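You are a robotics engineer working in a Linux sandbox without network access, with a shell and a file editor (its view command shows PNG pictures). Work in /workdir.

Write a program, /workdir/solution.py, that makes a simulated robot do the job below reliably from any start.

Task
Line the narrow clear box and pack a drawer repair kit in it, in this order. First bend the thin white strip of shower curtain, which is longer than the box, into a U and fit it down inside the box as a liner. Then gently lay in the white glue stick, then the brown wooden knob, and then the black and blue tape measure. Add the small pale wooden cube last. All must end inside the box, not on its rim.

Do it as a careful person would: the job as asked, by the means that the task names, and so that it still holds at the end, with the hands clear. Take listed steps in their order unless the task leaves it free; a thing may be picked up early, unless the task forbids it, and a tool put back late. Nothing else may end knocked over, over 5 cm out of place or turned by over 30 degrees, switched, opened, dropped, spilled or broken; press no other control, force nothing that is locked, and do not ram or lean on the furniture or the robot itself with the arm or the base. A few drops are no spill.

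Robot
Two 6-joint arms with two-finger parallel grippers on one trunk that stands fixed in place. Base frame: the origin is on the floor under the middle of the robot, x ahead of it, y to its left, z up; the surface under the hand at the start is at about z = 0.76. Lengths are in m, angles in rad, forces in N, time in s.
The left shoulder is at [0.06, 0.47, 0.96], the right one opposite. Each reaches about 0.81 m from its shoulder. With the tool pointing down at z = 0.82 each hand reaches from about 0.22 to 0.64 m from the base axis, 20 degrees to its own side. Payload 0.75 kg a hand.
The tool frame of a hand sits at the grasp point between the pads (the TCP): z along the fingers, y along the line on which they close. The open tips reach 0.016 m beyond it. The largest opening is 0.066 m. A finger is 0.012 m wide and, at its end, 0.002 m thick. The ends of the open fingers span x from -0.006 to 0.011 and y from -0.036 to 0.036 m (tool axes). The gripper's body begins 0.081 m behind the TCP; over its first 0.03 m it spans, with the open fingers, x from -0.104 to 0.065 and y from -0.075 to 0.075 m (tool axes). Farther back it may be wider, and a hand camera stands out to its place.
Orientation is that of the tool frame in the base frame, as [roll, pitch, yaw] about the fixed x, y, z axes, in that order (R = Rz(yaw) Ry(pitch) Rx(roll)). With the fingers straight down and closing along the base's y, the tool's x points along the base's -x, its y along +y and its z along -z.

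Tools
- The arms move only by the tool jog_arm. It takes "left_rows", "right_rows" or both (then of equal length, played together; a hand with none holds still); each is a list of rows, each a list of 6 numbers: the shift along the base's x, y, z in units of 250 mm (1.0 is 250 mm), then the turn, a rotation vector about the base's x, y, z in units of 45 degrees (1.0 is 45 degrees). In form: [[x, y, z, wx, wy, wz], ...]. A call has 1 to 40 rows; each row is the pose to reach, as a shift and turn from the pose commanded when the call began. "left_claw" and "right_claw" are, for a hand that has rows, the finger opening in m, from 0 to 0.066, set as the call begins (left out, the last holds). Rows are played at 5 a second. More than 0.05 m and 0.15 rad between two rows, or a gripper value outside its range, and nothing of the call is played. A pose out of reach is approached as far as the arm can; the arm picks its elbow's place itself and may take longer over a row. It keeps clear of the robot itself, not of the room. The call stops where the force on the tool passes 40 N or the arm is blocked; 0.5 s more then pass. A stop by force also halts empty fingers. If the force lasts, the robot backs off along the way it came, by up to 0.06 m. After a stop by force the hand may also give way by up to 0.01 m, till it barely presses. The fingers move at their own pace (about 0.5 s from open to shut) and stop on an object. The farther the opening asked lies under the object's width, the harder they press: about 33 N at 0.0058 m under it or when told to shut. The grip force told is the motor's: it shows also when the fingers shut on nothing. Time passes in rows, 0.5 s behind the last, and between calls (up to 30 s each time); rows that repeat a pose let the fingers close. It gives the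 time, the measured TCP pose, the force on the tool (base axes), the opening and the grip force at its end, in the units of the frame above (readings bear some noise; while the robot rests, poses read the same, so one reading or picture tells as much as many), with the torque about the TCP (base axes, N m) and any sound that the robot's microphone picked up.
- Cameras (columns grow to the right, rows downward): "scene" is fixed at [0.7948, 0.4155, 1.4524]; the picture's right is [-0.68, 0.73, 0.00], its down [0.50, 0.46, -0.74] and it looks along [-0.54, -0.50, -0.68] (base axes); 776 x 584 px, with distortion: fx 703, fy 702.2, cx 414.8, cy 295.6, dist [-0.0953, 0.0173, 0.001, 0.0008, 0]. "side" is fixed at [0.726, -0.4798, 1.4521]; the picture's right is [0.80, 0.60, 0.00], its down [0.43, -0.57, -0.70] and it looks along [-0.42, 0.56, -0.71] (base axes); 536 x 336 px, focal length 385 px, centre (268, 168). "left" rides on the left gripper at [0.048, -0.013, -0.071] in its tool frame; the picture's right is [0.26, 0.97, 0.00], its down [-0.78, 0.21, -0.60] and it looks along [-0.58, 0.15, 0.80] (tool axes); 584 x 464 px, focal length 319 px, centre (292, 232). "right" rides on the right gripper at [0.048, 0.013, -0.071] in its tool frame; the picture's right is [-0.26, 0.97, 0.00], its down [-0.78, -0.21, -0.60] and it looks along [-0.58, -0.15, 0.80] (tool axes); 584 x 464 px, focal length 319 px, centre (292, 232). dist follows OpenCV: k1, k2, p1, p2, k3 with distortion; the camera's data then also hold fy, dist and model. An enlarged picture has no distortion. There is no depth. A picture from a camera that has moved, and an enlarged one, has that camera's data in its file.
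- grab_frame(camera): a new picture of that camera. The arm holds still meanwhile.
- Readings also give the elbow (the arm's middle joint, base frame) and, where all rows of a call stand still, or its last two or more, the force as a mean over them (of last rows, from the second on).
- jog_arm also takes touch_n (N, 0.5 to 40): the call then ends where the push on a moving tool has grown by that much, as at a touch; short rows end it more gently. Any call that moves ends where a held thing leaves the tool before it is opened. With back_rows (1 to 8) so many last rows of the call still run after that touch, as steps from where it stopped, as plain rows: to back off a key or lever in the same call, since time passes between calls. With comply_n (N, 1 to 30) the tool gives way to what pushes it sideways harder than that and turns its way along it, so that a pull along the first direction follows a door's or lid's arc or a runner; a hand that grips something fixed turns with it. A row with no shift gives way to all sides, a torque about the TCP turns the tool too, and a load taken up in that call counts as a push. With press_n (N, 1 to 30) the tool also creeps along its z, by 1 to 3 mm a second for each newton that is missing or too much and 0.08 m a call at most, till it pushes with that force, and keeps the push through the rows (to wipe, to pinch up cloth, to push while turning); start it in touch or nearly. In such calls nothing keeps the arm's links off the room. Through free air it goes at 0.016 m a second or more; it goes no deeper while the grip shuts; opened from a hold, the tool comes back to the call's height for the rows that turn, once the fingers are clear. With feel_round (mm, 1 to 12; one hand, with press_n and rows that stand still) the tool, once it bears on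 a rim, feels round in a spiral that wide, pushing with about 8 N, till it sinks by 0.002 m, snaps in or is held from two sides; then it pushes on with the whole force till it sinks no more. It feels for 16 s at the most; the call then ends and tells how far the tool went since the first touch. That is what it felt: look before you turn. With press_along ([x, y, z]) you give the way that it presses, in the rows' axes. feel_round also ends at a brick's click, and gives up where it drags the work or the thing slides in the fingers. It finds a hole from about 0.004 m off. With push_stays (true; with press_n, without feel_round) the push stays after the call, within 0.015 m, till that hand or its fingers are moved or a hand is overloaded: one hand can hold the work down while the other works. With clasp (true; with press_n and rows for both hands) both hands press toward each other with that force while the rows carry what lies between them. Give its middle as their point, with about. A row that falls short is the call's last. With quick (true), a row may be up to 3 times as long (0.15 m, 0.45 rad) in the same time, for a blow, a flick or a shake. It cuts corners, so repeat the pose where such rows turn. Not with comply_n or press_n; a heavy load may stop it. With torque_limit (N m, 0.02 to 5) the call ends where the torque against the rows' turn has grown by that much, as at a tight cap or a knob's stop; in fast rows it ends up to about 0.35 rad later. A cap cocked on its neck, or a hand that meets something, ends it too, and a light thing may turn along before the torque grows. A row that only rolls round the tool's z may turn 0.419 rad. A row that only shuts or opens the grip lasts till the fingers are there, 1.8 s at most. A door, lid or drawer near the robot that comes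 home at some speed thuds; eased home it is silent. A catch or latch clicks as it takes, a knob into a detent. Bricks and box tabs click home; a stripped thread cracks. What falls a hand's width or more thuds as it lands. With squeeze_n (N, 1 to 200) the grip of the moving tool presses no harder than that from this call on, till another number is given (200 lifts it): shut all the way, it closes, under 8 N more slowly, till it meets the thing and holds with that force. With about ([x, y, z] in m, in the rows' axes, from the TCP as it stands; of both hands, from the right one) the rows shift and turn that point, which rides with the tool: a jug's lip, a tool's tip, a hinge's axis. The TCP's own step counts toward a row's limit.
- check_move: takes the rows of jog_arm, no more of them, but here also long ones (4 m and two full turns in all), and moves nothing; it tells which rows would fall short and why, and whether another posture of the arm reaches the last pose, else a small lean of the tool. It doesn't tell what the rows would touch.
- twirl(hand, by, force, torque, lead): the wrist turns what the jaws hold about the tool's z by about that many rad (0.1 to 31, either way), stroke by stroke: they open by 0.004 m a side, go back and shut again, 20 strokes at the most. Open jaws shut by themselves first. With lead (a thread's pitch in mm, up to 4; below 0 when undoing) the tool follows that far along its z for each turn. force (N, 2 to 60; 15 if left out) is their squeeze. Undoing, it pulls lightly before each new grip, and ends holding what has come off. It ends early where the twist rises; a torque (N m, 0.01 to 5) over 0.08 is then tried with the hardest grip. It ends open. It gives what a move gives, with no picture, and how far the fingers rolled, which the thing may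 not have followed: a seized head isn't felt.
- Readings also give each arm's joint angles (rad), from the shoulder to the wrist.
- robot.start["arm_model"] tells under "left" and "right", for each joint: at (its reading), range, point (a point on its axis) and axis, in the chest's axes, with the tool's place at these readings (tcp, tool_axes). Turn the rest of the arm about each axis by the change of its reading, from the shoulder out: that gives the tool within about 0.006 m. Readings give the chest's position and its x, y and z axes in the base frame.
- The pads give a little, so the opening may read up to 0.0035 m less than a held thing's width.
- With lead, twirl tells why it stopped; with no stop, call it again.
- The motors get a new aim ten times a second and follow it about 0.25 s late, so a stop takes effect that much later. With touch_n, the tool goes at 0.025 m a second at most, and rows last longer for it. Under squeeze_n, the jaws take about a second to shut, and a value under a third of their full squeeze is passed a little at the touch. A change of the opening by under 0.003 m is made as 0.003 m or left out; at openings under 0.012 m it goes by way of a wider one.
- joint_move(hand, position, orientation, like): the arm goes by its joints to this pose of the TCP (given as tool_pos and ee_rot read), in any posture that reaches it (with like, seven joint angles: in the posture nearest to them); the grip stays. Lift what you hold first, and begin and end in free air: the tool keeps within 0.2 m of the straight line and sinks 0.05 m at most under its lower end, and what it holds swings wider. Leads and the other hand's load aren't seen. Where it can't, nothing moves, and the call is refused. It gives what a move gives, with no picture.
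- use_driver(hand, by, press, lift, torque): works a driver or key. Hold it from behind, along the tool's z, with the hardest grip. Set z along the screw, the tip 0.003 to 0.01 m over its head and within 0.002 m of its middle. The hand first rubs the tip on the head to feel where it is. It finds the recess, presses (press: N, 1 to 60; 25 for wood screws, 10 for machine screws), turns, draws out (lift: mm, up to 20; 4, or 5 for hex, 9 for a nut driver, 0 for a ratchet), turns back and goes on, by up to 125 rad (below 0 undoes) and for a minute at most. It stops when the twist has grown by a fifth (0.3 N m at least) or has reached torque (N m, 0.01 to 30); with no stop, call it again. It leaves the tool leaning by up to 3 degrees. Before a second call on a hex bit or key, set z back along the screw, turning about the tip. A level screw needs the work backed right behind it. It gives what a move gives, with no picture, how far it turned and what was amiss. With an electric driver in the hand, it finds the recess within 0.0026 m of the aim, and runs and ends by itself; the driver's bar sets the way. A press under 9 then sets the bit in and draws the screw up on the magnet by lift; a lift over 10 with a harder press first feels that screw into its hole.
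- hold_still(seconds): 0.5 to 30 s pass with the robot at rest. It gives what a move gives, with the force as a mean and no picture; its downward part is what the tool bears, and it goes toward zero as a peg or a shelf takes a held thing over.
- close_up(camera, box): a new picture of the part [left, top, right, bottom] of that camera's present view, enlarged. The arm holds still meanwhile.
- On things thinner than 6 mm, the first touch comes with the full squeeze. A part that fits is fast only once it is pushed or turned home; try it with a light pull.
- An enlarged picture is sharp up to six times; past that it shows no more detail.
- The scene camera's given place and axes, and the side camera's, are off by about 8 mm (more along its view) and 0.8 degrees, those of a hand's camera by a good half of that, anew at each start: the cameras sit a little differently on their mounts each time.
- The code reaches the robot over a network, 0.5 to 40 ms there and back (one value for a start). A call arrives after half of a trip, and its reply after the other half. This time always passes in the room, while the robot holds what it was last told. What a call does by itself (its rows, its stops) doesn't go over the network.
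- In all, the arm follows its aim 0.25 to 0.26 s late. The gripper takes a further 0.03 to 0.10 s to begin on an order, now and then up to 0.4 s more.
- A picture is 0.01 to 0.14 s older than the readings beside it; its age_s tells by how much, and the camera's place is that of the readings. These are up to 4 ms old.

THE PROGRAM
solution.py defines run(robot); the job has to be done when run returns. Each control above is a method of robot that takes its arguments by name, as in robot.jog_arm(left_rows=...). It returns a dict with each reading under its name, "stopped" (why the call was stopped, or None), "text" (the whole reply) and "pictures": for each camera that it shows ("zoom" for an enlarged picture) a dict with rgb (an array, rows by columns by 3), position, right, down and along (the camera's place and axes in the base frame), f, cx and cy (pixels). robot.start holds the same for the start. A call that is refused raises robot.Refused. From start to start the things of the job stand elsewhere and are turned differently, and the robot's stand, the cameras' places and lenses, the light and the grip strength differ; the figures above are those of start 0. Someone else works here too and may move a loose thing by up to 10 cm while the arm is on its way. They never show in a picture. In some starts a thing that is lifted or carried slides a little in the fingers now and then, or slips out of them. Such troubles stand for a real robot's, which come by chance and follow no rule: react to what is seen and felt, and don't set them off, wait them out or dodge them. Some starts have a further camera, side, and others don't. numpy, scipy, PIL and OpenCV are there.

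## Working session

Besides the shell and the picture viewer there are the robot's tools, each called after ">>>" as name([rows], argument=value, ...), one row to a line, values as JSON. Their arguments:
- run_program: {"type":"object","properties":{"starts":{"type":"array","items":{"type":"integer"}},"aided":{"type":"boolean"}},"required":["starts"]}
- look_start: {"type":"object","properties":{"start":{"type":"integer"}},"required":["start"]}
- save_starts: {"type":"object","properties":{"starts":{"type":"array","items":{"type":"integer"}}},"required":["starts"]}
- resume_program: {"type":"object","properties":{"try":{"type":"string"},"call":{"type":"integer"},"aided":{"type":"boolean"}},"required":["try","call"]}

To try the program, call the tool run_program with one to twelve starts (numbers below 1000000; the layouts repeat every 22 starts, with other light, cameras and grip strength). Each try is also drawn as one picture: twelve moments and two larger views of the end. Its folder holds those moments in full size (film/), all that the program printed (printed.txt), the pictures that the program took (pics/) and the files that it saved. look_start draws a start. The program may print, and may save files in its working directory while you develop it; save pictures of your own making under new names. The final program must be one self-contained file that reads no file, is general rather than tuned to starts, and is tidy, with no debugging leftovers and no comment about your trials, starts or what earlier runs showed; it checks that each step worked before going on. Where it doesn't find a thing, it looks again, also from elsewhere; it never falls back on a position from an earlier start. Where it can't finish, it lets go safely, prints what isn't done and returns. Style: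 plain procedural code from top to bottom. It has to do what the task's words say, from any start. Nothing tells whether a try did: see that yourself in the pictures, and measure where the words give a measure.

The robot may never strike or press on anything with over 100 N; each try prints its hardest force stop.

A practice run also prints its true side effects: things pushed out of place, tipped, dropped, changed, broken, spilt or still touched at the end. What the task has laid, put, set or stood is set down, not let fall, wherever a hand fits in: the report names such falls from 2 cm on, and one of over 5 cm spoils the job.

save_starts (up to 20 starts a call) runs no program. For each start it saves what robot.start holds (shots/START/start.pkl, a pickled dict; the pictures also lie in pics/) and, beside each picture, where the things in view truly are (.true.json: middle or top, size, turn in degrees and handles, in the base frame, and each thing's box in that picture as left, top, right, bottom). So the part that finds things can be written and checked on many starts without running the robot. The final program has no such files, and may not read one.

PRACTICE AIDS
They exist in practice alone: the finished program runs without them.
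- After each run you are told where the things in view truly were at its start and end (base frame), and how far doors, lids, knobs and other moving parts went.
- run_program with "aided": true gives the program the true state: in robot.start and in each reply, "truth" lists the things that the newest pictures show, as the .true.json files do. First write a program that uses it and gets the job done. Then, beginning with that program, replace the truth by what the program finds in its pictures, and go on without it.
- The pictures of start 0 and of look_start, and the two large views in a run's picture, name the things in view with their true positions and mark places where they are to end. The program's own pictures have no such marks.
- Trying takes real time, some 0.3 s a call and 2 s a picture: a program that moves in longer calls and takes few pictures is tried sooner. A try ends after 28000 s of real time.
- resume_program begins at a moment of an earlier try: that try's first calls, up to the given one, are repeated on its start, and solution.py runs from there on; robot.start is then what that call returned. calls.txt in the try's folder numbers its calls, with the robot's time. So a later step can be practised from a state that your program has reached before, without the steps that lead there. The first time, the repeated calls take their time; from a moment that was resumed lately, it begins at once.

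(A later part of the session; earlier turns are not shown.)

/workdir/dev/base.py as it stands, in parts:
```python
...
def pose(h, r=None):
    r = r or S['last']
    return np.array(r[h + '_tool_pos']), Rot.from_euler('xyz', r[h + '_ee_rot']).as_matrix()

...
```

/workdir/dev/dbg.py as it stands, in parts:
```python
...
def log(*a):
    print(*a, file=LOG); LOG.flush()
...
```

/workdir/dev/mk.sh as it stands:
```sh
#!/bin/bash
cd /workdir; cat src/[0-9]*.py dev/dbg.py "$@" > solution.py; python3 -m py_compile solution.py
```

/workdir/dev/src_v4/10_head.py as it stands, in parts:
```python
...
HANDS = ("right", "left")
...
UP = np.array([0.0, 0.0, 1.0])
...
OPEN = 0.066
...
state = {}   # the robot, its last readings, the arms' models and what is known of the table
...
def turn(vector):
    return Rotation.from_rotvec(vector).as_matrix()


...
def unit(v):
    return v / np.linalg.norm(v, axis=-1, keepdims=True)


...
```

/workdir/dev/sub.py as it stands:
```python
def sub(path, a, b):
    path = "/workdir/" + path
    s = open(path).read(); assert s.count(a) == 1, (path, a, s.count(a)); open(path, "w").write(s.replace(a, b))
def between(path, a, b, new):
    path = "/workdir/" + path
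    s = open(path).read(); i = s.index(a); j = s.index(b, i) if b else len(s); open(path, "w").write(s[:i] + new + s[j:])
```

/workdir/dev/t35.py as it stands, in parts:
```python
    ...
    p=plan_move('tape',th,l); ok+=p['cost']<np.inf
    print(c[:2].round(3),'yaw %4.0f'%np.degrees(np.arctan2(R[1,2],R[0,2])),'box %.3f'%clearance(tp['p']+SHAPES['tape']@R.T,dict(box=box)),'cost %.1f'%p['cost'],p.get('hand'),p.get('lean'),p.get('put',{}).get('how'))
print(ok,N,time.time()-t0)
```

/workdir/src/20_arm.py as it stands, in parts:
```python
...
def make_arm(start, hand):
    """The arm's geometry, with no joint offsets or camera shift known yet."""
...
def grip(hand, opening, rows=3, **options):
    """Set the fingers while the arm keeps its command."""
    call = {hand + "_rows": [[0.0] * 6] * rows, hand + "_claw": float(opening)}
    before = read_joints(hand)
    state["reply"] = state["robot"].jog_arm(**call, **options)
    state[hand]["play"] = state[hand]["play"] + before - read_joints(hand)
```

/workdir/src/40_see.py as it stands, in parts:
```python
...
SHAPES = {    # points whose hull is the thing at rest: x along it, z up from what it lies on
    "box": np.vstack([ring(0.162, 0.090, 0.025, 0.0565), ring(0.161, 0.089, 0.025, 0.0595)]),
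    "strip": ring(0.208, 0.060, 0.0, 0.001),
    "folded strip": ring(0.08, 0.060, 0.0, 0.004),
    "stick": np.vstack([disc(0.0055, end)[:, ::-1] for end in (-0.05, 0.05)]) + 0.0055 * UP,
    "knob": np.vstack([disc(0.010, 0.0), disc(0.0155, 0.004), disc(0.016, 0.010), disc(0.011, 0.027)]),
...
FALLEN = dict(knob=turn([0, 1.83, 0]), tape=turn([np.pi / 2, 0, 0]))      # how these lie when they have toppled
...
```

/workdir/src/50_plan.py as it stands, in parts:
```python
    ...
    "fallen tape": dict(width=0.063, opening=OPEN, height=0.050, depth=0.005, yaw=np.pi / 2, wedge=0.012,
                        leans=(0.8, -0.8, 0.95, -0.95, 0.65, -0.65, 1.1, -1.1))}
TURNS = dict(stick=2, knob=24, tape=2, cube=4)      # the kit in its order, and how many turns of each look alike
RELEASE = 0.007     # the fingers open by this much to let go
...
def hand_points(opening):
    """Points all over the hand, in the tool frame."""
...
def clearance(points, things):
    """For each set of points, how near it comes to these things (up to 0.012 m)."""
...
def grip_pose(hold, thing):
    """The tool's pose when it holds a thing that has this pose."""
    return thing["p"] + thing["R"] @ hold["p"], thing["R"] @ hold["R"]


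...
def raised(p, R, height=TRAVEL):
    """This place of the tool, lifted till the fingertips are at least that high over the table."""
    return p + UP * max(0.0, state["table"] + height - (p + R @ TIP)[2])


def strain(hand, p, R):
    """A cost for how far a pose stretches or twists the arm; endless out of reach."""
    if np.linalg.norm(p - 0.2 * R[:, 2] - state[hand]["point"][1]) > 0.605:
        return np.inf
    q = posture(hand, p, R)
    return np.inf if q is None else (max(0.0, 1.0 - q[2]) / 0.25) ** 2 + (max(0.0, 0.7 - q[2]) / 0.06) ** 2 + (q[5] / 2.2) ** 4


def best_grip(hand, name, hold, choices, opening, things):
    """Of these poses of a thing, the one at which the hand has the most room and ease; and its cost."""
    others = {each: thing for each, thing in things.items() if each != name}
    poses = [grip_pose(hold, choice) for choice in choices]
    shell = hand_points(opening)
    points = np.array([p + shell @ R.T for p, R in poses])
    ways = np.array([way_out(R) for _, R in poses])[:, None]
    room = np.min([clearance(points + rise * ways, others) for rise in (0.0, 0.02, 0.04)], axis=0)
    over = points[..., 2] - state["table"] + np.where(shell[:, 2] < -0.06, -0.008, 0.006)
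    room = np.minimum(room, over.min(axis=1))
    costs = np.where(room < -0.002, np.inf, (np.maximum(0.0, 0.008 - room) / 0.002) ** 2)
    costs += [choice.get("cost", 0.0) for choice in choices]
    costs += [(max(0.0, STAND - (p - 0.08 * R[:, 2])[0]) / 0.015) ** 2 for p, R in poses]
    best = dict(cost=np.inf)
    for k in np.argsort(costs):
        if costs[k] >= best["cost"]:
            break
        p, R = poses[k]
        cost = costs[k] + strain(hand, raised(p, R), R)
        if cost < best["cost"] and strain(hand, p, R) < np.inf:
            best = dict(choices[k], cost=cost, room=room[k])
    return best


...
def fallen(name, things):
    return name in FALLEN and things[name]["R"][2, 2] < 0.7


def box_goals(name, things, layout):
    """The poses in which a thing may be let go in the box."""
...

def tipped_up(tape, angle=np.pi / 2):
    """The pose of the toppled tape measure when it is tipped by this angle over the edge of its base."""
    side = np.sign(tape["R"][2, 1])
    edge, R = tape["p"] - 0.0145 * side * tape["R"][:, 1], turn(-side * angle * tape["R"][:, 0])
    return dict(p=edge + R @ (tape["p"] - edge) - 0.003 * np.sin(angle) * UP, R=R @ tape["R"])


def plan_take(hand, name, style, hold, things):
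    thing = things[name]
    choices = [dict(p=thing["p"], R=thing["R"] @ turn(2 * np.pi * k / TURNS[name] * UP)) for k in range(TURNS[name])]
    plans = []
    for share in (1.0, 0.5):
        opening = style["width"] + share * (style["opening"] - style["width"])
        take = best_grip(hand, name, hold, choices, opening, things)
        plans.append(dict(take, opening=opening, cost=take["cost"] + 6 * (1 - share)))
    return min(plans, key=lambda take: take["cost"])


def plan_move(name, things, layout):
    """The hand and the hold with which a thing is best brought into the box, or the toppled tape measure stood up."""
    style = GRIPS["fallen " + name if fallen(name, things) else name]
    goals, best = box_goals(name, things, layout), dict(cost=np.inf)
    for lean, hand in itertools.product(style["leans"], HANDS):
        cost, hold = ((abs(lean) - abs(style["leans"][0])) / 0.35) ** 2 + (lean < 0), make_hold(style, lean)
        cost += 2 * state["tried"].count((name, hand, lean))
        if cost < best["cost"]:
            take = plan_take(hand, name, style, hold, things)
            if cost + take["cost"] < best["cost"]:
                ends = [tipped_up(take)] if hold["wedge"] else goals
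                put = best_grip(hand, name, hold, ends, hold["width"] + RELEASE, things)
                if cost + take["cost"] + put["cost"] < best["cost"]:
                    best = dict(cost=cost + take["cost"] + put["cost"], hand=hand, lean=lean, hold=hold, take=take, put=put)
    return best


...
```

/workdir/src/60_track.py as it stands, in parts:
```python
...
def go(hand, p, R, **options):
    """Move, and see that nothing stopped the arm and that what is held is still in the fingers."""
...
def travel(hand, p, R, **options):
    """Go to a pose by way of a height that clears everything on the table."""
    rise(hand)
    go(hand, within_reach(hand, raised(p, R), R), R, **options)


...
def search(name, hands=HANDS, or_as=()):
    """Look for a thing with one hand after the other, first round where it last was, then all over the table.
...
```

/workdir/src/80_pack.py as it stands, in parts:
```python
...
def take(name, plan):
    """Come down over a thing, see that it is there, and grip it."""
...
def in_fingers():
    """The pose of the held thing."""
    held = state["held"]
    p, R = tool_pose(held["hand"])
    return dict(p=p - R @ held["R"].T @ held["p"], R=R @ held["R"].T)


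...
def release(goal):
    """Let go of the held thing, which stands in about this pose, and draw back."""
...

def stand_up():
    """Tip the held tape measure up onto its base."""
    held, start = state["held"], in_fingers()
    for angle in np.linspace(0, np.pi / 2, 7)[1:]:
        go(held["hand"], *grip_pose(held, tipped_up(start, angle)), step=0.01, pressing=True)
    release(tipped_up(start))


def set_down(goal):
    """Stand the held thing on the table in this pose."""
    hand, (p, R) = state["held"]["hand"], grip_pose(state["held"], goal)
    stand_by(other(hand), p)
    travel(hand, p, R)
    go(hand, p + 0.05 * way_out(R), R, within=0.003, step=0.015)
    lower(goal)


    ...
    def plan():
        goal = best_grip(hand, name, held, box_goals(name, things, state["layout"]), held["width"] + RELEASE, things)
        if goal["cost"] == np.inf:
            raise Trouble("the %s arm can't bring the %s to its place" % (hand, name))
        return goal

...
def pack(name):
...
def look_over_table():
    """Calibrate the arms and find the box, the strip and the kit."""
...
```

```bash
cd /workdir; python3 - <<'E'
import sys; sys.path.insert(0,'dev')
from sub import *
between('src/50_plan.py','def tipped_up','def plan_take','''def tipped_up(tape, spin, shift, share=1.0):
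    """The pose of the toppled tape measure on its way up over the edge of its base, which is turned and shifted."""
    side = np.sign(tape["R"][2, 1])
    edge = tape["p"] - 0.0145 * side * tape["R"][:, 1]
    R = turn(share * spin * UP) @ turn(-side * share * np.pi / 2 * tape["R"][:, 0])
    return dict(p=edge + share * (shift - 0.003 * UP) + R @ (tape["p"] - edge), R=R @ tape["R"])


def standing_goals(tape, things):
    """The poses in which the toppled tape measure may be stood up on the table."""
    others = {name: thing for name, thing in things.items() if name != "tape"}
    choices = []
    for spin, x, y in itertools.product(np.arange(-1.6, 1.7, 0.4), (0.0, -0.04), (0.0, 0.04, 0.08)):
        way = (spin, np.array([x, y * np.sign(tape["p"][1] - things["box"]["p"][1]), 0.0]))
        poses = [tipped_up(tape, *way, share) for share in (0.3, 0.6, 1.0)]
        if all(clearance(pose["p"] + SHAPES["tape"] @ pose["R"].T, others) > 0.003 for pose in poses):
            choices.append(dict(poses[-1], way=way, cost=(spin / 0.6) ** 2 + (np.hypot(x, y) / 0.04) ** 2))
    return choices


''')
sub('src/50_plan.py','''                ends = [tipped_up(take)] if hold["wedge"] else goals
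                put = best_grip(hand, name, hold, ends, hold["width"] + RELEASE, things)
''','''                goals = standing_goals(take, things) if hold["wedge"] else box_goals(name, things, layout)
                put = best_grip(hand, name, hold, goals, hold["width"] + RELEASE, things) if goals else dict(cost=np.inf)
''')
sub('src/50_plan.py','''    goals, best = box_goals(name, things, layout), dict(cost=np.inf)
''','''    best = dict(cost=np.inf)
''')
sub('src/50_plan.py','0.65, -0.65, 1.1, -1.1))','0.65, -0.65, 1.1, -1.1, 1.25, -1.25, 1.4, -1.4))')
between('src/80_pack.py','def stand_up','def set_down','''def stand_up(goal):
    """Tip the held tape measure up onto its base."""
    held, start = state["held"], in_fingers()
    for share in np.linspace(0, 1, 7)[1:]:
        go(held["hand"], *grip_pose(held, tipped_up(start, *goal["way"], share)), step=0.01, pressing=True)
    release(tipped_up(start, *goal["way"]))


''')
sub('src/80_pack.py','                stand_up()','                stand_up(plan["put"])')
E
cd dev; sed -i "s/get('how')/get('way')/" t35.py; export OMP_NUM_THREADS=1; python3 t35.py 0 > /tmp/a0 & python3 t35.py 1 > /tmp/a1; wait; cat /tmp/a0; grep inf /tmp/a1; tail -1 /tmp/a1
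```

```text
[0.415 0.257] yaw -157 box 0.012 cost 1.5 left -0.8 (np.float64(-4.440892098500626e-16), array([0., 0., 0.]))
[0.323 0.308] yaw -139 box 0.012 cost 1.8 left -0.95 (np.float64(-4.440892098500626e-16), array([0., 0., 0.]))
[0.37  0.214] yaw  -45 box 0.012 cost 0.7 left 1.1 (np.float64(-4.440892098500626e-16), array([0., 0., 0.]))
[0.436 0.173] yaw   48 box 0.012 cost 1.7 left 0.8 (np.float64(-4.440892098500626e-16), array([0.  , 0.04, 0.  ]))
[0.34  0.245] yaw   99 box 0.012 cost 1.7 left 0.8 (np.float64(-0.40000000000000036), array([0., 0., 0.]))
[0.423 0.176] yaw -114 box 0.012 cost 3.3 left 1.25 (np.float64(-4.440892098500626e-16), array([0., 0., 0.]))
[0.474 0.217] yaw   32 box 0.012 cost 1.2 left 0.95 (np.float64(-4.440892098500626e-16), array([0., 0., 0.]))
[0.358 0.168] yaw  134 box 0.012 cost 2.8 left -0.65 (np.float64(-0.40000000000000036), array([0.  , 0.04, 0.  ]))
[0.381 0.264] yaw   72 box 0.012 cost 1.1 left 0.8 (np.float64(-4.440892098500626e-16), array([0., 0., 0.]))
[0.471 0.228] yaw   18 box 0.012 cost 2.1 left 1.1 (np.float64(-4.440892098500626e-16), array([0., 0., 0.]))
[0.43  0.225] yaw  -52 box 0.012 cost 1.3 left 1.1 (np.float64(0.39999999999999947), array([0., 0., 0.]))
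[0.402 0.247] yaw -106 box 0.012 cost 3.6 left 1.25 (np.float64(-4.440892098500626e-16), array([0., 0., 0.]))
[0.449 0.117] yaw  101 box 0.012 cost 3.6 left 0.8 (np.float64(-0.8000000000000003), array([0.  , 0.04, 0.  ]))
[0.315 0.276] yaw -177 box 0.012 cost 2.3 left -0.95 (np.float64(-4.440892098500626e-16), array([0., 0., 0.]))
[0.367 0.23 ] yaw  112 box 0.012 cost 1.8 left 0.8 (np.float64(-0.40000000000000036), array([0., 0., 0.]))
[0.39  0.237] yaw   -9 box 0.012 cost 0.5 left 0.8 (np.float64(-4.440892098500626e-16), array([0., 0., 0.]))
[0.415 0.268] yaw -159 box 0.012 cost 1.5 left -0.8 (np.float64(-4.440892098500626e-16), array([0., 0., 0.]))
[0.415 0.225] yaw -155 box 0.012 cost 1.6 left -0.8 (np.float64(-4.440892098500626e-16), array([0., 0., 0.]))
[0.405 0.258] yaw -151 box 0.012 cost 1.6 left -0.95 (np.float64(-4.440892098500626e-16), array([0., 0., 0.]))
[0.36 0.32] yaw  145 box 0.012 cost 1.5 left -0.8 (np.float64(-4.440892098500626e-16), array([0., 0., 0.]))
[0.41  0.135] yaw -139 box 0.010 cost inf None None None
[0.413 0.201] yaw   86 box 0.012 cost 1.3 left 0.8 (np.float64(-0.40000000000000036), array([0., 0., 0.]))
[0.372 0.245] yaw -158 box 0.012 cost 1.6 left -0.95 (np.float64(-4.440892098500626e-16), array([0., 0., 0.]))
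[0.424 0.173] yaw   99 box 0.012 cost 2.4 left 0.8 (np.float64(-0.40000000000000036), array([0.  , 0.04, 0.  ]))
[0.428 0.372] yaw  -88 box 0.012 cost 2.1 left 0.95 (np.float64(-4.440892098500626e-16), array([0., 0., 0.]))
[0.451 0.229] yaw  118 box 0.012 cost 2.6 left 0.8 (np.float64(-0.8000000000000003), array([0., 0., 0.]))
[0.416 0.377] yaw   52 box 0.012 cost 0.8 left 0.8 (np.float64(-4.440892098500626e-16), array([0., 0., 0.]))
[0.376 0.198] yaw   76 box 0.012 cost 1.1 left 0.8 (np.float64(-4.440892098500626e-16), array([0., 0., 0.]))
[0.456 0.273] yaw  -67 box 0.012 cost 3.4 left 1.25 (np.float64(0.7999999999999994), array([0., 0., 0.]))
[0.406 0.28 ] yaw -162 box 0.012 cost 1.5 left -0.8 (np.float64(-4.440892098500626e-16), array([0., 0., 0.]))
[0.407 0.164] yaw   60 box 0.012 cost 0.8 left 0.8 (np.float64(-4.440892098500626e-16), array([0., 0., 0.]))
[0.358 0.118] yaw  -56 box 0.007 cost inf None None None
[0.386 0.217] yaw   63 box 0.012 cost 0.9 left 0.8 (np.float64(-4.440892098500626e-16), array([0., 0., 0.]))
[0.388 0.121] yaw  156 box 0.012 cost 4.0 left -0.8 (np.float64(0.7999999999999994), array([-0.04,  0.  ,  0.  ]))
[0.41  0.119] yaw -157 box 0.003 cost inf None None None
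[0.428 0.207] yaw  -59 box 0.012 cost inf None None None
[0.351 0.22 ] yaw   41 box 0.012 cost 0.9 left 0.8 (np.float64(-4.440892098500626e-16), array([0., 0., 0.]))
[0.452 0.306] yaw   94 box 0.012 cost 1.1 left 0.8 (np.float64(-4.440892098500626e-16), array([0., 0., 0.]))
[0.415 0.228] yaw  110 box 0.012 cost 1.7 left 0.8 (np.float64(-0.40000000000000036), array([0., 0., 0.]))
[0.356 0.22 ] yaw  167 box 0.012 cost 1.8 left -0.95 (np.float64(0.39999999999999947), array([0., 0., 0.]))
36 40 7.009627103805542
[ 0.33  -0.065] yaw  105 box 0.012 cost inf None None None
[0.479 0.177] yaw  -76 box 0.012 cost inf None None None
[0.398 0.199] yaw -155 box 0.012 cost inf None None None
[0.378 0.145] yaw  -13 box 0.012 cost inf None None None
[0.349 0.114] yaw -132 box 0.007 cost inf None None None
35 40 6.416562080383301
```

```bash
cd /workdir; cat dev/e26.py; for s in 120 121 127; do grep -n -m2 -E "^SEARCH tape|^PACK" runs/048_start$s/log.txt; ls runs/048_start$s/state*; done
```

```text
import re
S = int(re.findall(r"start(\d+)", os.getcwd())[-1])
def main(robot):
    state.update(robot=robot, reply=robot.start, things={}, packed=[], tried=[], held=None, layout=(-1, 1))
    for hand in HANDS: state[hand] = make_arm(robot.start, hand)
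    look_over_table(); CUR[0] = "tape"
    things = state["things"]; t = things["tape"]
    def free(s): 
        pts = np.array([t["p"] + s * d * t["R"][:, 1] + a * t["R"][:, 0] + 0.015 * UP for d in (0.03, 0.06, 0.09) for a in (-0.03, 0, 0.03)])
        return clearance(pts, {k: v for k, v in things.items() if k != "tape"}) - 0.1 * max(0, pts[:, 0].max() - 0.49) - 0.1 * max(0, 0.23 - pts[:, 0].min()) + 0.0001 * s * (S % 2 - 0.5)
    s = max((1, -1), key=free); way = s * t["R"][:, 1]
    R = min((tool_axes(np.arctan2(way[1], way[0]) + k * np.pi / 2) for k in range(4)), key=lambda R: strain("left", t["p"] + 0.1 * UP, R))
    stand_by("right", t["p"])
    travel("left", *at_tips(t["p"] - 0.035 * way + 0.13 * UP, R), claw=0.0)
    go("left", *at_tips(t["p"] - 0.035 * way + 0.055 * UP, R), within=0.002)
    go("left", *at_tips(t["p"] + 0.02 * way + 0.055 * UP, R), step=0.015)
    search("tape"); log("FALLEN", fallen("tape", things))
    try: pack("tape"); log("OK packed")
    except Trouble as e: log("OK not", e)
_run = main
11:SEARCH tape #77
26:PACK tape #92
runs/048_start120/state.pkl
runs/048_start120/state_tape.pkl
11:SEARCH tape #78
26:PACK tape #93
runs/048_start121/state.pkl
runs/048_start121/state_tape.pkl
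11:SEARCH tape #78
26:PACK tape #94
runs/048_start127/state.pkl
runs/048_start127/state_tape.pkl
```

```bash
cd /workdir; cat > dev/e28.py <<'E'

import re
S = int(re.findall(r"start(\d+)", os.getcwd())[-1])
def main(robot):
    state.update(robot=robot, reply=robot.start, things={}, packed=[], tried=[], held=None, layout=(-1, 1))
    for hand in HANDS: state[hand] = make_arm(robot.start, hand)
    look_over_table(); things = state["things"]; rng = np.random.default_rng(S)
    state["layout"] = min(itertools.product((1, -1), repeat=2), key=packing_cost)
    pack("knob"); CUR[0] = "tape"
    for _ in range(3):
        try:
            plan = plan_move("tape", things, state["layout"]); take("tape", plan); break
        except Trouble: search("tape")
    held = state["held"]; hand = held["hand"]
    while True:
        c = np.array([rng.uniform(0.3, 0.45), things["box"]["p"][1] + rng.uniform(0.14, 0.3), state["table"]])
        sg = rng.choice([-1, 1]); R = turn(rng.uniform(0, 6.28) * UP) @ turn([0.75 * sg, 0, 0])
        pose = dict(p=c + 0.016 * UP, R=R); p, Rt = grip_pose(held, pose)
        end = c + 0.07 * unit(R[:, 2] * [1, 1, 0])
        if strain(hand, raised(p, Rt), Rt) < 3 and 0.25 < end[0] < 0.48 and end[1] > things["box"]["p"][1] + 0.1 and (p + hand_points(0.066) @ Rt.T)[:, 2].min() > state["table"] + 0.003 and clearance(p + hand_points(0.066) @ Rt.T, dict(box=things["box"])) > 0.01: break
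    try:
        travel(hand, p, Rt); go(hand, p + 0.03 * UP, Rt, within=0.003); go(hand, p, Rt, step=0.01)
        state["held"] = None; things["tape"] = pose; grip(hand, OPEN); go(hand, p - 0.05 * Rt[:, 2], Rt, step=0.01)
    except Trouble as e: log("TROUBLE setup", e)
    state["tried"] = []
    search("tape"); log("OK FALLEN", fallen("tape", things))
    try: pack("tape"); log("OK packed")
    except Trouble as e: log("OK not", e)
_run = main
E
dev/mk.sh dev/e28.py
```

```text
(no output)
```

>>> run_program(starts=[142,143,144,145,146,147,148,149], aided=true)

```text
start 142: the program ran to its end; ended at 273 s after 210 calls; force stops 0; side effects: none; picture: runs/051_start142/film.png
truly, at the start (base frame, m): shower curtain scrap middle [0.37, -0.2, 0.761], its own corners [[0.264, -0.178, 0.76], [0.268, -0.238, 0.76], [0.476, -0.222, 0.76], [0.472, -0.162, 0.76]], 100% lying open; ring box top [0.415, -0.02, 0.764], turned -76.0 degrees; glue stick middle [0.28, 0.0, 0.774], turned 0.0 degrees; old wooden knob middle [0.333, 0.202, 0.773], turned -175.0 degrees; tape measure middle [0.332, 0.273, 0.793], turned 48.0 degrees; wooden block middle [0.274, -0.264, 0.772], turned 139.0 degrees; ring box middle [0.415, -0.02, 0.79], turned -76.0 degrees; trial board middle [0.28, 0.0, 0.764], turned -90.0 degrees; clear gem middle [0.528, 0.063, 0.767], turned -137.0 degrees; clear gem middle [0.536, 0.088, 0.767], turned 154.0 degrees; clear gem middle [0.549, 0.047, 0.767], turned -8.0 degrees; white dish middle [0.555, 0.075, 0.773], turned -90.0 degrees; clear gem middle [0.557, 0.071, 0.767], turned -133.0 degrees; black gem middle [0.532, 0.205, 0.767], turned 67.0 degrees; clear gem middle [0.564, 0.093, 0.767], turned -67.0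 degrees; orange gem middle [0.53, 0.242, 0.767], turned 91.0 degrees
truly, at the end (base frame, m): shower curtain scrap middle [0.37, -0.2, 0.761], its own corners [[0.264, -0.178, 0.76], [0.268, -0.238, 0.76], [0.476, -0.222, 0.76], [0.472, -0.162, 0.76]], 100% lying open; ring box top [0.415, -0.02, 0.764], turned -76.0 degrees; glue stick middle [0.28, 0.0, 0.774], turned 0.0 degrees; old wooden knob middle [0.422, -0.061, 0.777], turned -123.0 degrees; tape measure middle [0.407, -0.003, 0.797], turned 103.0 degrees; wooden block middle [0.274, -0.264, 0.772], turned 139.0 degrees; ring box middle [0.415, -0.02, 0.79], turned -76.0 degrees; clear gem middle [0.528, 0.063, 0.767], turned -137.0 degrees; trial board middle [0.28, 0.0, 0.764], turned -90.0 degrees; clear gem middle [0.536, 0.088, 0.767], turned 154.0 degrees; clear gem middle [0.549, 0.047, 0.767], turned -8.0 degrees; white dish middle [0.555, 0.075, 0.773], turned -90.0 degrees; clear gem middle [0.557, 0.071, 0.767], turned -133.0 degrees; clear gem middle [0.564, 0.093, 0.767], turned -67.0 degrees; clear gem middle [0.585, 0.077, 0.767], turned -128.0 degrees; black gem middle [0.532, 0.205, 0.767], turned 67.0 degrees

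start 143: the program ran to its end; ended at 309 s after 242 calls; force stops 0; side effects: none; picture: runs/051_start143/film.png
truly, at the start (base frame, m): shower curtain scrap middle [0.37, -0.2, 0.761], its own corners [[0.264, -0.178, 0.76], [0.268, -0.238, 0.76], [0.476, -0.222, 0.76], [0.472, -0.162, 0.76]], 100% lying open; ring box top [0.416, 0.009, 0.764], turned -92.0 degrees; glue stick middle [0.28, 0.0, 0.774], turned 0.0 degrees; old wooden knob middle [0.302, 0.233, 0.773], turned -107.0 degrees; tape measure middle [0.434, 0.258, 0.793], turned 138.0 degrees; wooden block middle [0.299, -0.357, 0.772], turned -76.0 degrees; ring box middle [0.416, 0.009, 0.79], turned -92.0 degrees; orange gem middle [0.53, 0.242, 0.767], turned 91.0 degrees; black gem middle [0.532, 0.205, 0.767], turned 67.0 degrees; black gem middle [0.552, 0.231, 0.767], turned -136.0 degrees; blue dish middle [0.555, 0.225, 0.773], turned -90.0 degrees; orange gem middle [0.559, 0.209, 0.767], turned -83.0 degrees; blue gem middle [0.563, 0.252, 0.767], turned -90.0 degrees; trial board middle [0.28, 0.0, 0.764], turned -90.0 degrees; clear gem middle [0.536, 0.088, 0.767], turned 155.0 degrees; black gem middle [0.579, 0.223, 0.767], turned 165.0 degrees
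truly, at the end (base frame, m): shower curtain scrap middle [0.37, -0.2, 0.761], its own corners [[0.264, -0.178, 0.76], [0.268, -0.238, 0.76], [0.476, -0.222, 0.76], [0.472, -0.162, 0.76]], 100% lying open; ring box top [0.416, 0.009, 0.764], turned -92.0 degrees; glue stick middle [0.28, 0.0, 0.774], turned 0.0 degrees; old wooden knob middle [0.411, -0.026, 0.777], turned -69.0 degrees; tape measure middle [0.413, 0.034, 0.797], turned -92.0 degrees; wooden block middle [0.299, -0.357, 0.772], turned -76.0 degrees; ring box middle [0.416, 0.009, 0.79], turned -92.0 degrees; clear gem middle [0.528, 0.063, 0.767], turned -137.0 degrees; clear gem middle [0.536, 0.088, 0.767], turned 155.0 degrees; clear gem middle [0.549, 0.047, 0.767], turned -8.0 degrees; white dish middle [0.555, 0.075, 0.773], turned -90.0 degrees; clear gem middle [0.557, 0.071, 0.767], turned -133.0 degrees; trial board middle [0.28, 0.0, 0.764], turned -90.0 degrees; clear gem middle [0.564, 0.093, 0.767], turned -67.0 degrees; clear gem middle [0.585, 0.077, 0.767], turned -128.0 degrees; black gem middle [0.52, 0.207, 0.767], turned 60.0 degrees

start 144: the program ran to its end; ended at 409 s after 296 calls; force stops 0; side effects: none; picture: runs/051_start144/film.png
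truly, at the start (base frame, m): shower curtain scrap middle [0.42, -0.15, 0.761], its own corners [[0.314, -0.128, 0.76], [0.318, -0.188, 0.76], [0.526, -0.172, 0.76], [0.522, -0.112, 0.76]], 100% lying open; ring box top [0.463, 0.02, 0.764], turned 100.0 degrees; glue stick middle [0.33, 0.05, 0.774], turned 0.0 degrees; old wooden knob middle [0.331, 0.224, 0.773], turned -45.0 degrees; tape measure middle [0.412, 0.243, 0.793], turned 69.0 degrees; wooden block middle [0.45, -0.229, 0.772], turned 47.0 degrees; ring box middle [0.463, 0.02, 0.79], turned 100.0 degrees; trial board middle [0.33, 0.05, 0.764], turned -90.0 degrees; gem cluster middle [0.574, -0.128, 0.763], turned -15.0 degrees; clear gem middle [0.578, 0.113, 0.767], turned -137.0 degrees; clear gem middle [0.586, 0.138, 0.767], turned 154.0 degrees; gem cluster middle [0.602, -0.066, 0.763], turned -70.0 degrees; clear gem middle [0.599, 0.097, 0.767], turned -8.0 degrees
truly, at the end (base frame, m): shower curtain scrap middle [0.42, -0.15, 0.761], its own corners [[0.314, -0.128, 0.76], [0.318, -0.188, 0.76], [0.526, -0.172, 0.76], [0.522, -0.112, 0.76]], 100% lying open; ring box top [0.463, 0.02, 0.764], turned 100.0 degrees; glue stick middle [0.33, 0.05, 0.774], turned 0.0 degrees; old wooden knob middle [0.468, -0.016, 0.777], turned 3.0 degrees; tape measure middle [0.457, 0.042, 0.797], turned 101.0 degrees; wooden block middle [0.45, -0.229, 0.772], turned 47.0 degrees; ring box middle [0.463, 0.02, 0.79], turned 100.0 degrees; clear gem middle [0.578, 0.113, 0.767], turned -137.0 degrees; trial board middle [0.33, 0.05, 0.764], turned -90.0 degrees; clear gem middle [0.586, 0.138, 0.767], turned 154.0 degrees; clear gem middle [0.599, 0.097, 0.767], turned -8.0 degrees; white dish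 middle [0.605, 0.125, 0.773], turned -90.0 degrees; clear gem middle [0.607, 0.121, 0.767], turned -133.0 degrees; clear gem middle [0.614, 0.143, 0.767], turned -67.0 degrees; clear gem middle [0.635, 0.127, 0.767], turned -128.0 degrees; black gem middle [0.582, 0.255, 0.767], turned 67.0 degrees
truly, parts that move: glue gun switch slides from 0 (shut) to 10 (open) mm: 0 at the start, 0 to 0 on the way, 0 at the end

start 145: the program crashed; ended at 282 s after 221 calls; force stops 0; side effects: none; picture: runs/051_start145/film.png
truly, at the start (base frame, m): shower curtain scrap middle [0.37, -0.2, 0.761], its own corners [[0.264, -0.178, 0.76], [0.268, -0.238, 0.76], [0.476, -0.222, 0.76], [0.472, -0.162, 0.76]], 100% lying open; ring box top [0.4, 0.0, 0.764], turned -90.0 degrees; glue stick middle [0.28, 0.0, 0.774], turned 0.0 degrees; old wooden knob middle [0.367, 0.214, 0.773], turned 37.0 degrees; tape measure middle [0.384, 0.288, 0.793], turned 168.0 degrees; wooden block middle [0.454, -0.413, 0.772], turned -78.0 degrees; ring box middle [0.4, 0.0, 0.79], turned -90.0 degrees; trial board middle [0.28, 0.0, 0.764], turned -90.0 degrees; clear gem middle [0.528, 0.063, 0.767], turned -137.0 degrees; clear gem middle [0.536, 0.088, 0.767], turned 155.0 degrees; black gem middle [0.532, 0.205, 0.767], turned 67.0 degrees; orange gem middle [0.53, 0.242, 0.767], turned 91.0 degrees; white dish middle [0.555, 0.075, 0.773], turned -90.0 degrees; clear gem middle [0.557, 0.071, 0.767], turned -133.0 degrees; clear gem middle [0.549, 0.047, 0.767], turned -8.0 degrees; clear gem middle [0.564, 0.093, 0.767], turned -67.0 degrees
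truly, at the end (base frame, m): shower curtain scrap middle [0.37, -0.2, 0.761], its own corners [[0.264, -0.178, 0.76], [0.268, -0.238, 0.76], [0.476, -0.222, 0.76], [0.472, -0.162, 0.76]], 100% lying open; ring box top [0.4, 0.0, 0.764], turned -90.0 degrees; glue stick middle [0.28, 0.0, 0.774], turned 0.0 degrees; old wooden knob middle [0.394, -0.042, 0.777], turned 69.0 degrees; tape measure middle [0.397, 0.175, 0.776], turned 101.0 degrees; wooden block middle [0.454, -0.413, 0.772], turned -78.0 degrees; ring box middle [0.4, 0.0, 0.79], turned -90.0 degrees; black gem middle [0.532, 0.205, 0.767], turned 67.0 degrees; orange gem middle [0.53, 0.242, 0.767], turned 91.0 degrees; clear gem middle [0.536, 0.088, 0.767], turned 155.0 degrees; black gem middle [0.552, 0.231, 0.767], turned -136.0 degrees; blue dish middle [0.555, 0.225, 0.773], turned -90.0 degrees; orange gem middle [0.559, 0.209, 0.767], turned -83.0 degrees; clear gem middle [0.528, 0.063, 0.767], turned -137.0 degrees; white dish middle [0.555, 0.075, 0.773], turned -90.0 degrees; blue gem middle [0.563, 0.252, 0.767], turned -90.0 degrees
Traceback (most recent call last):
  File "solution.py", line 1477, in run
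    try: _run(Spy(robot))
         ~~~~^^^^^^^^^^^^
  File "solution.py", line 1506, in main
    try: pack("tape"); log("OK packed")
         ~~~~^^^^^^^^
  File "solution.py", line 1459, in f
    r = g(*a, **k)
  File "solution.py", line 1332, in pack
    stand_up(plan["put"])
    ~~~~~~~~^^^^^^^^^^^^^
  File "solution.py", line 1459, in f
    r = g(*a, **k)
  File "solution.py", line 1259, in stand_up
    go(held["hand"], *grip_pose(held, tipped_up(start, *goal["way"], share)), step=0.01, pressing=True)
    ~~^^^^^^^^^^^^^^^^^^^^^^^^^^^^^^^^^^^^^^^^^^^^^^^^^^^^^^^^^^^^^^^^^^^^^^^^^^^^^^^^^^^^^^^^^^^^^^^^^
  File "solution.py", line 815, in go
    grip(held["hand"], held["width"] + 0.02)
    ~~~~^^^^^^^^^^^^^^^^^^^^^^^^^^^^^^^^^^^^
  File "solution.py", line 1423, in f
    r = g(*a, **k); show(r, *a, **k); return r
  File "solution.py", line 186, in grip
    state["reply"] = state["robot"].jog_arm(**call, **options)
                     ~~~~~~~~~~~~~~~~~~~~~~^^^^^^^^^^^^^^^^^^^
  File "solution.py", line 1414, in f
    s.n += 1; r = getattr(s.r, k)(**a)
                  ~~~~~~~~~~~~~~~^^^^^
Refused: 0.08510000000000001 is not a number from 0 to 0.066

start 146: the program ran to its end; ended at 280 s after 229 calls; force stops 0; side effects: none; picture: runs/051_start146/film.png
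truly, at the start (base frame, m): shower curtain scrap middle [0.37, -0.15, 0.761], its own corners [[0.264, -0.128, 0.76], [0.268, -0.188, 0.76], [0.476, -0.172, 0.76], [0.472, -0.112, 0.76]], 100% lying open; ring box top [0.414, 0.043, 0.764], turned -78.0 degrees; glue stick middle [0.28, 0.05, 0.774], turned 0.0 degrees; old wooden knob middle [0.367, 0.25, 0.773], turned 97.0 degrees; tape measure middle [0.36, 0.33, 0.793], turned 142.0 degrees; wooden block middle [0.392, -0.39, 0.772], turned 124.0 degrees; ring box middle [0.414, 0.043, 0.79], turned -78.0 degrees; trial board middle [0.28, 0.05, 0.764], turned -90.0 degrees; clear gem middle [0.528, 0.113, 0.767], turned -137.0 degrees; clear gem middle [0.536, 0.138, 0.767], turned 155.0 degrees; white dish middle [0.555, 0.125, 0.773], turned -90.0 degrees; clear gem middle [0.549, 0.097, 0.767], turned -8.0 degrees; black gem middle [0.532, 0.255, 0.767], turned 67.0 degrees; clear gem middle [0.557, 0.121, 0.767], turned -133.0 degrees; clear gem middle [0.564, 0.143, 0.767], turned -67.0 degrees; orange gem middle [0.53, 0.292, 0.767], turned 91.0 degrees
truly, at the end (base frame, m): shower curtain scrap middle [0.37, -0.15, 0.761], its own corners [[0.264, -0.128, 0.76], [0.268, -0.188, 0.76], [0.476, -0.172, 0.76], [0.472, -0.112, 0.76]], 100% lying open; ring box top [0.414, 0.043, 0.764], turned -78.0 degrees; glue stick middle [0.28, 0.05, 0.774], turned 0.0 degrees; old wooden knob middle [0.428, 0.005, 0.777], turned 135.0 degrees; tape measure middle [0.413, 0.063, 0.797], turned 100.0 degrees; wooden block middle [0.392, -0.39, 0.772], turned 124.0 degrees; ring box middle [0.414, 0.043, 0.79], turned -78.0 degrees; clear gem middle [0.528, 0.113, 0.767], turned -137.0 degrees; trial board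 middle [0.28, 0.05, 0.764], turned -90.0 degrees; clear gem middle [0.536, 0.138, 0.767], turned 155.0 degrees; clear gem middle [0.549, 0.097, 0.767], turned -8.0 degrees; white dish middle [0.555, 0.125, 0.773], turned -90.0 degrees; clear gem middle [0.557, 0.121, 0.767], turned -133.0 degrees; clear gem middle [0.564, 0.143, 0.767], turned -67.0 degrees; clear gem middle [0.585, 0.127, 0.767], turned -128.0 degrees; orange gem middle [0.523, 0.238, 0.767], turned -68.0 degrees
truly, parts that move: glue gun switch slides from 0 (shut) to 10 (open) mm: 0 at the start, 0 to 0 on the way, 0 at the end

start 147: the program ran to its end; ended at 288 s after 229 calls; force stops 0; side effects: none; picture: runs/051_start147/film.png
truly, at the start (base frame, m): shower curtain scrap middle [0.37, -0.2, 0.761], its own corners [[0.264, -0.178, 0.76], [0.268, -0.238, 0.76], [0.476, -0.222, 0.76], [0.472, -0.162, 0.76]], 100% lying open; ring box top [0.424, -0.034, 0.764], turned -97.0 degrees; glue stick middle [0.28, 0.0, 0.774], turned 0.0 degrees; old wooden knob middle [0.285, 0.213, 0.773], turned -43.0 degrees; tape measure middle [0.445, 0.315, 0.793], turned -54.0 degrees; wooden block middle [0.314, -0.359, 0.772], turned 77.0 degrees; ring box middle [0.424, -0.034, 0.79], turned -97.0 degrees; trial board middle [0.28, 0.0, 0.764], turned -90.0 degrees; black gem middle [0.532, 0.205, 0.767], turned 67.0 degrees; clear gem middle [0.536, 0.088, 0.767], turned 154.0 degrees; clear gem middle [0.528, 0.063, 0.767], turned -137.0 degrees; orange gem middle [0.53, 0.242, 0.767], turned 91.0 degrees; white dish middle [0.555, 0.075, 0.773], turned -90.0 degrees; blue dish middle [0.555, 0.225, 0.773], turned -90.0 degrees; clear gem middle [0.557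, 0.071, 0.767], turned -133.0 degrees; orange gem middle [0.559, 0.209, 0.767], turned -83.0 degrees
truly, at the end (base frame, m): shower curtain scrap middle [0.37, -0.2, 0.761], its own corners [[0.264, -0.178, 0.76], [0.268, -0.238, 0.76], [0.476, -0.222, 0.76], [0.472, -0.162, 0.76]], 100% lying open; ring box top [0.423, -0.034, 0.764], turned -97.0 degrees; glue stick middle [0.28, 0.0, 0.774], turned 0.0 degrees; old wooden knob middle [0.418, -0.074, 0.777], turned -16.0 degrees; tape measure middle [0.424, -0.015, 0.797], turned -97.0 degrees; wooden block middle [0.314, -0.359, 0.772], turned 77.0 degrees; ring box middle [0.423, -0.034, 0.79], turned -97.0 degrees; clear gem middle [0.528, 0.063, 0.767], turned -137.0 degrees; clear gem middle [0.536, 0.088, 0.767], turned 154.0 degrees; clear gem middle [0.549, 0.047, 0.767], turned -8.0 degrees; white dish middle [0.555, 0.075, 0.773], turned -90.0 degrees; clear gem middle [0.557, 0.071, 0.767], turned -133.0 degrees; clear gem middle [0.564, 0.093, 0.767], turned -67.0 degrees; clear gem middle [0.585, 0.077, 0.767], turned -128.0 degrees; trial board middle [0.28, 0.0, 0.764], turned -90.0 degrees; black gem middle [0.533, 0.204, 0.767], turned 68.0 degrees

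start 148: the program ran to its end; ended at 311 s after 242 calls; force stops 0; side effects: none; picture: runs/051_start148/film.png
truly, at the start (base frame, m): shower curtain scrap middle [0.42, -0.15, 0.761], its own corners [[0.314, -0.128, 0.76], [0.318, -0.188, 0.76], [0.526, -0.172, 0.76], [0.522, -0.112, 0.76]], 100% lying open; ring box top [0.464, 0.084, 0.764], turned 83.0 degrees; glue stick middle [0.33, 0.05, 0.774], turned 0.0 degrees; old wooden knob middle [0.356, 0.228, 0.773], turned 144.0 degrees; tape measure middle [0.467, 0.341, 0.793], turned 160.0 degrees; wooden block middle [0.325, -0.266, 0.772], turned 86.0 degrees; ring box middle [0.464, 0.084, 0.79], turned 83.0 degrees; trial board middle [0.33, 0.05, 0.764], turned -90.0 degrees; gem cluster middle [0.574, -0.128, 0.763], turned -15.0 degrees; gem cluster middle [0.602, -0.066, 0.763], turned -70.0 degrees; clear gem middle [0.578, 0.113, 0.767], turned -137.0 degrees; clear gem middle [0.599, 0.097, 0.767], turned -8.0 degrees; gem cluster middle [0.587, -0.287, 0.763], turned 40.0 degrees; clear gem middle [0.586, 0.138, 0.767], turned 154.0 degrees; white dish middle [0.605, 0.125, 0.773], turned -90.0 degrees; clear gem middle [0.607, 0.121, 0.767], turned -133.0 degrees
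truly, at the end (base frame, m): shower curtain scrap middle [0.42, -0.15, 0.761], its own corners [[0.314, -0.128, 0.76], [0.318, -0.188, 0.76], [0.526, -0.172, 0.76], [0.522, -0.112, 0.76]], 100% lying open; ring box top [0.464, 0.084, 0.764], turned 84.0 degrees; glue stick middle [0.33, 0.05, 0.774], turned 0.0 degrees; old wooden knob middle [0.465, 0.044, 0.777], turned 172.0 degrees; tape measure middle [0.47, 0.104, 0.797], turned 84.0 degrees; wooden block middle [0.325, -0.266, 0.772], turned 86.0 degrees; ring box middle [0.464, 0.084, 0.79], turned 84.0 degrees; clear gem middle [0.578, 0.113, 0.767], turned -137.0 degrees; clear gem middle [0.586, 0.138, 0.767], turned 154.0 degrees; clear gem middle [0.599, 0.097, 0.767], turned -8.0 degrees; white dish middle [0.605, 0.125, 0.773], turned -90.0 degrees; clear gem middle [0.607, 0.121, 0.767], turned -133.0 degrees; clear gem middle [0.614, 0.143, 0.767], turned -67.0 degrees; trial board middle [0.33, 0.05, 0.764], turned -90.0 degrees; clear gem middle [0.635, 0.127, 0.767], turned -128.0 degrees; black gem middle [0.582, 0.255, 0.767], turned 67.0 degrees

start 149: the program ran to its end; ended at 504 s after 322 calls; force stops 0; side effects: tape measure is still touched; picture: runs/051_start149/film.png
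truly, at the start (base frame, m): shower curtain scrap middle [0.37, -0.2, 0.761], its own corners [[0.264, -0.178, 0.76], [0.268, -0.238, 0.76], [0.476, -0.222, 0.76], [0.472, -0.162, 0.76]], 100% lying open; ring box top [0.4, 0.0, 0.764], turned -90.0 degrees; glue stick middle [0.28, 0.0, 0.774], turned 0.0 degrees; old wooden knob middle [0.421, 0.265, 0.773], turned -40.0 degrees; tape measure middle [0.395, 0.163, 0.793], turned 1.0 degrees; wooden block middle [0.285, -0.27, 0.772], turned 115.0 degrees; ring box middle [0.4, 0.0, 0.79], turned -90.0 degrees; black gem middle [0.532, 0.205, 0.767], turned 67.0 degrees; orange gem middle [0.53, 0.242, 0.767], turned 91.0 degrees; blue dish middle [0.555, 0.225, 0.773], turned -90.0 degrees; black gem middle [0.552, 0.231, 0.767], turned -136.0 degrees; orange gem middle [0.559, 0.209, 0.767], turned -83.0 degrees; clear gem middle [0.536, 0.088, 0.767], turned 155.0 degrees; clear gem middle [0.528, 0.063, 0.767], turned -137.0 degrees; blue gem middle [0.563, 0.252, 0.767], turned -90.0 degrees; white dish middle [0.555, 0.075, 0.773], turned -90.0 degrees
truly, at the end (base frame, m): shower curtain scrap middle [0.37, -0.2, 0.761], its own corners [[0.264, -0.178, 0.76], [0.268, -0.238, 0.76], [0.476, -0.222, 0.76], [0.472, -0.162, 0.76]], 100% lying open; ring box top [0.4, 0.0, 0.764], turned -90.0 degrees; glue stick middle [0.28, 0.0, 0.774], turned 0.0 degrees; old wooden knob middle [0.406, -0.038, 0.777], turned -20.0 degrees; tape measure middle [0.306, -0.129, 0.908], turned 19.0 degrees; wooden block middle [0.285, -0.27, 0.772], turned 115.0 degrees; ring box middle [0.4, 0.0, 0.79], turned -90.0 degrees; trial board middle [0.28, 0.0, 0.764], turned -90.0 degrees; gem cluster middle [0.524,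 -0.178, 0.763], turned -15.0 degrees; gem cluster middle [0.552, -0.116, 0.763], turned -70.0 degrees; clear gem middle [0.528, 0.063, 0.767], turned -137.0 degrees; clear gem middle [0.549, 0.047, 0.767], turned -8.0 degrees; gem cluster middle [0.537, -0.337, 0.763], turned 40.0 degrees; clear gem middle [0.536, 0.088, 0.767], turned 155.0 degrees; clear gem middle [0.557, 0.071, 0.767], turned -133.0 degrees; white dish middle [0.555, 0.075, 0.773], turned -90.0 degrees
truly, parts that move: glue gun trigger slides from 0 (shut) to 14 (open) mm: -0 at the start, -0 to -0 on the way, -0 at the end
```

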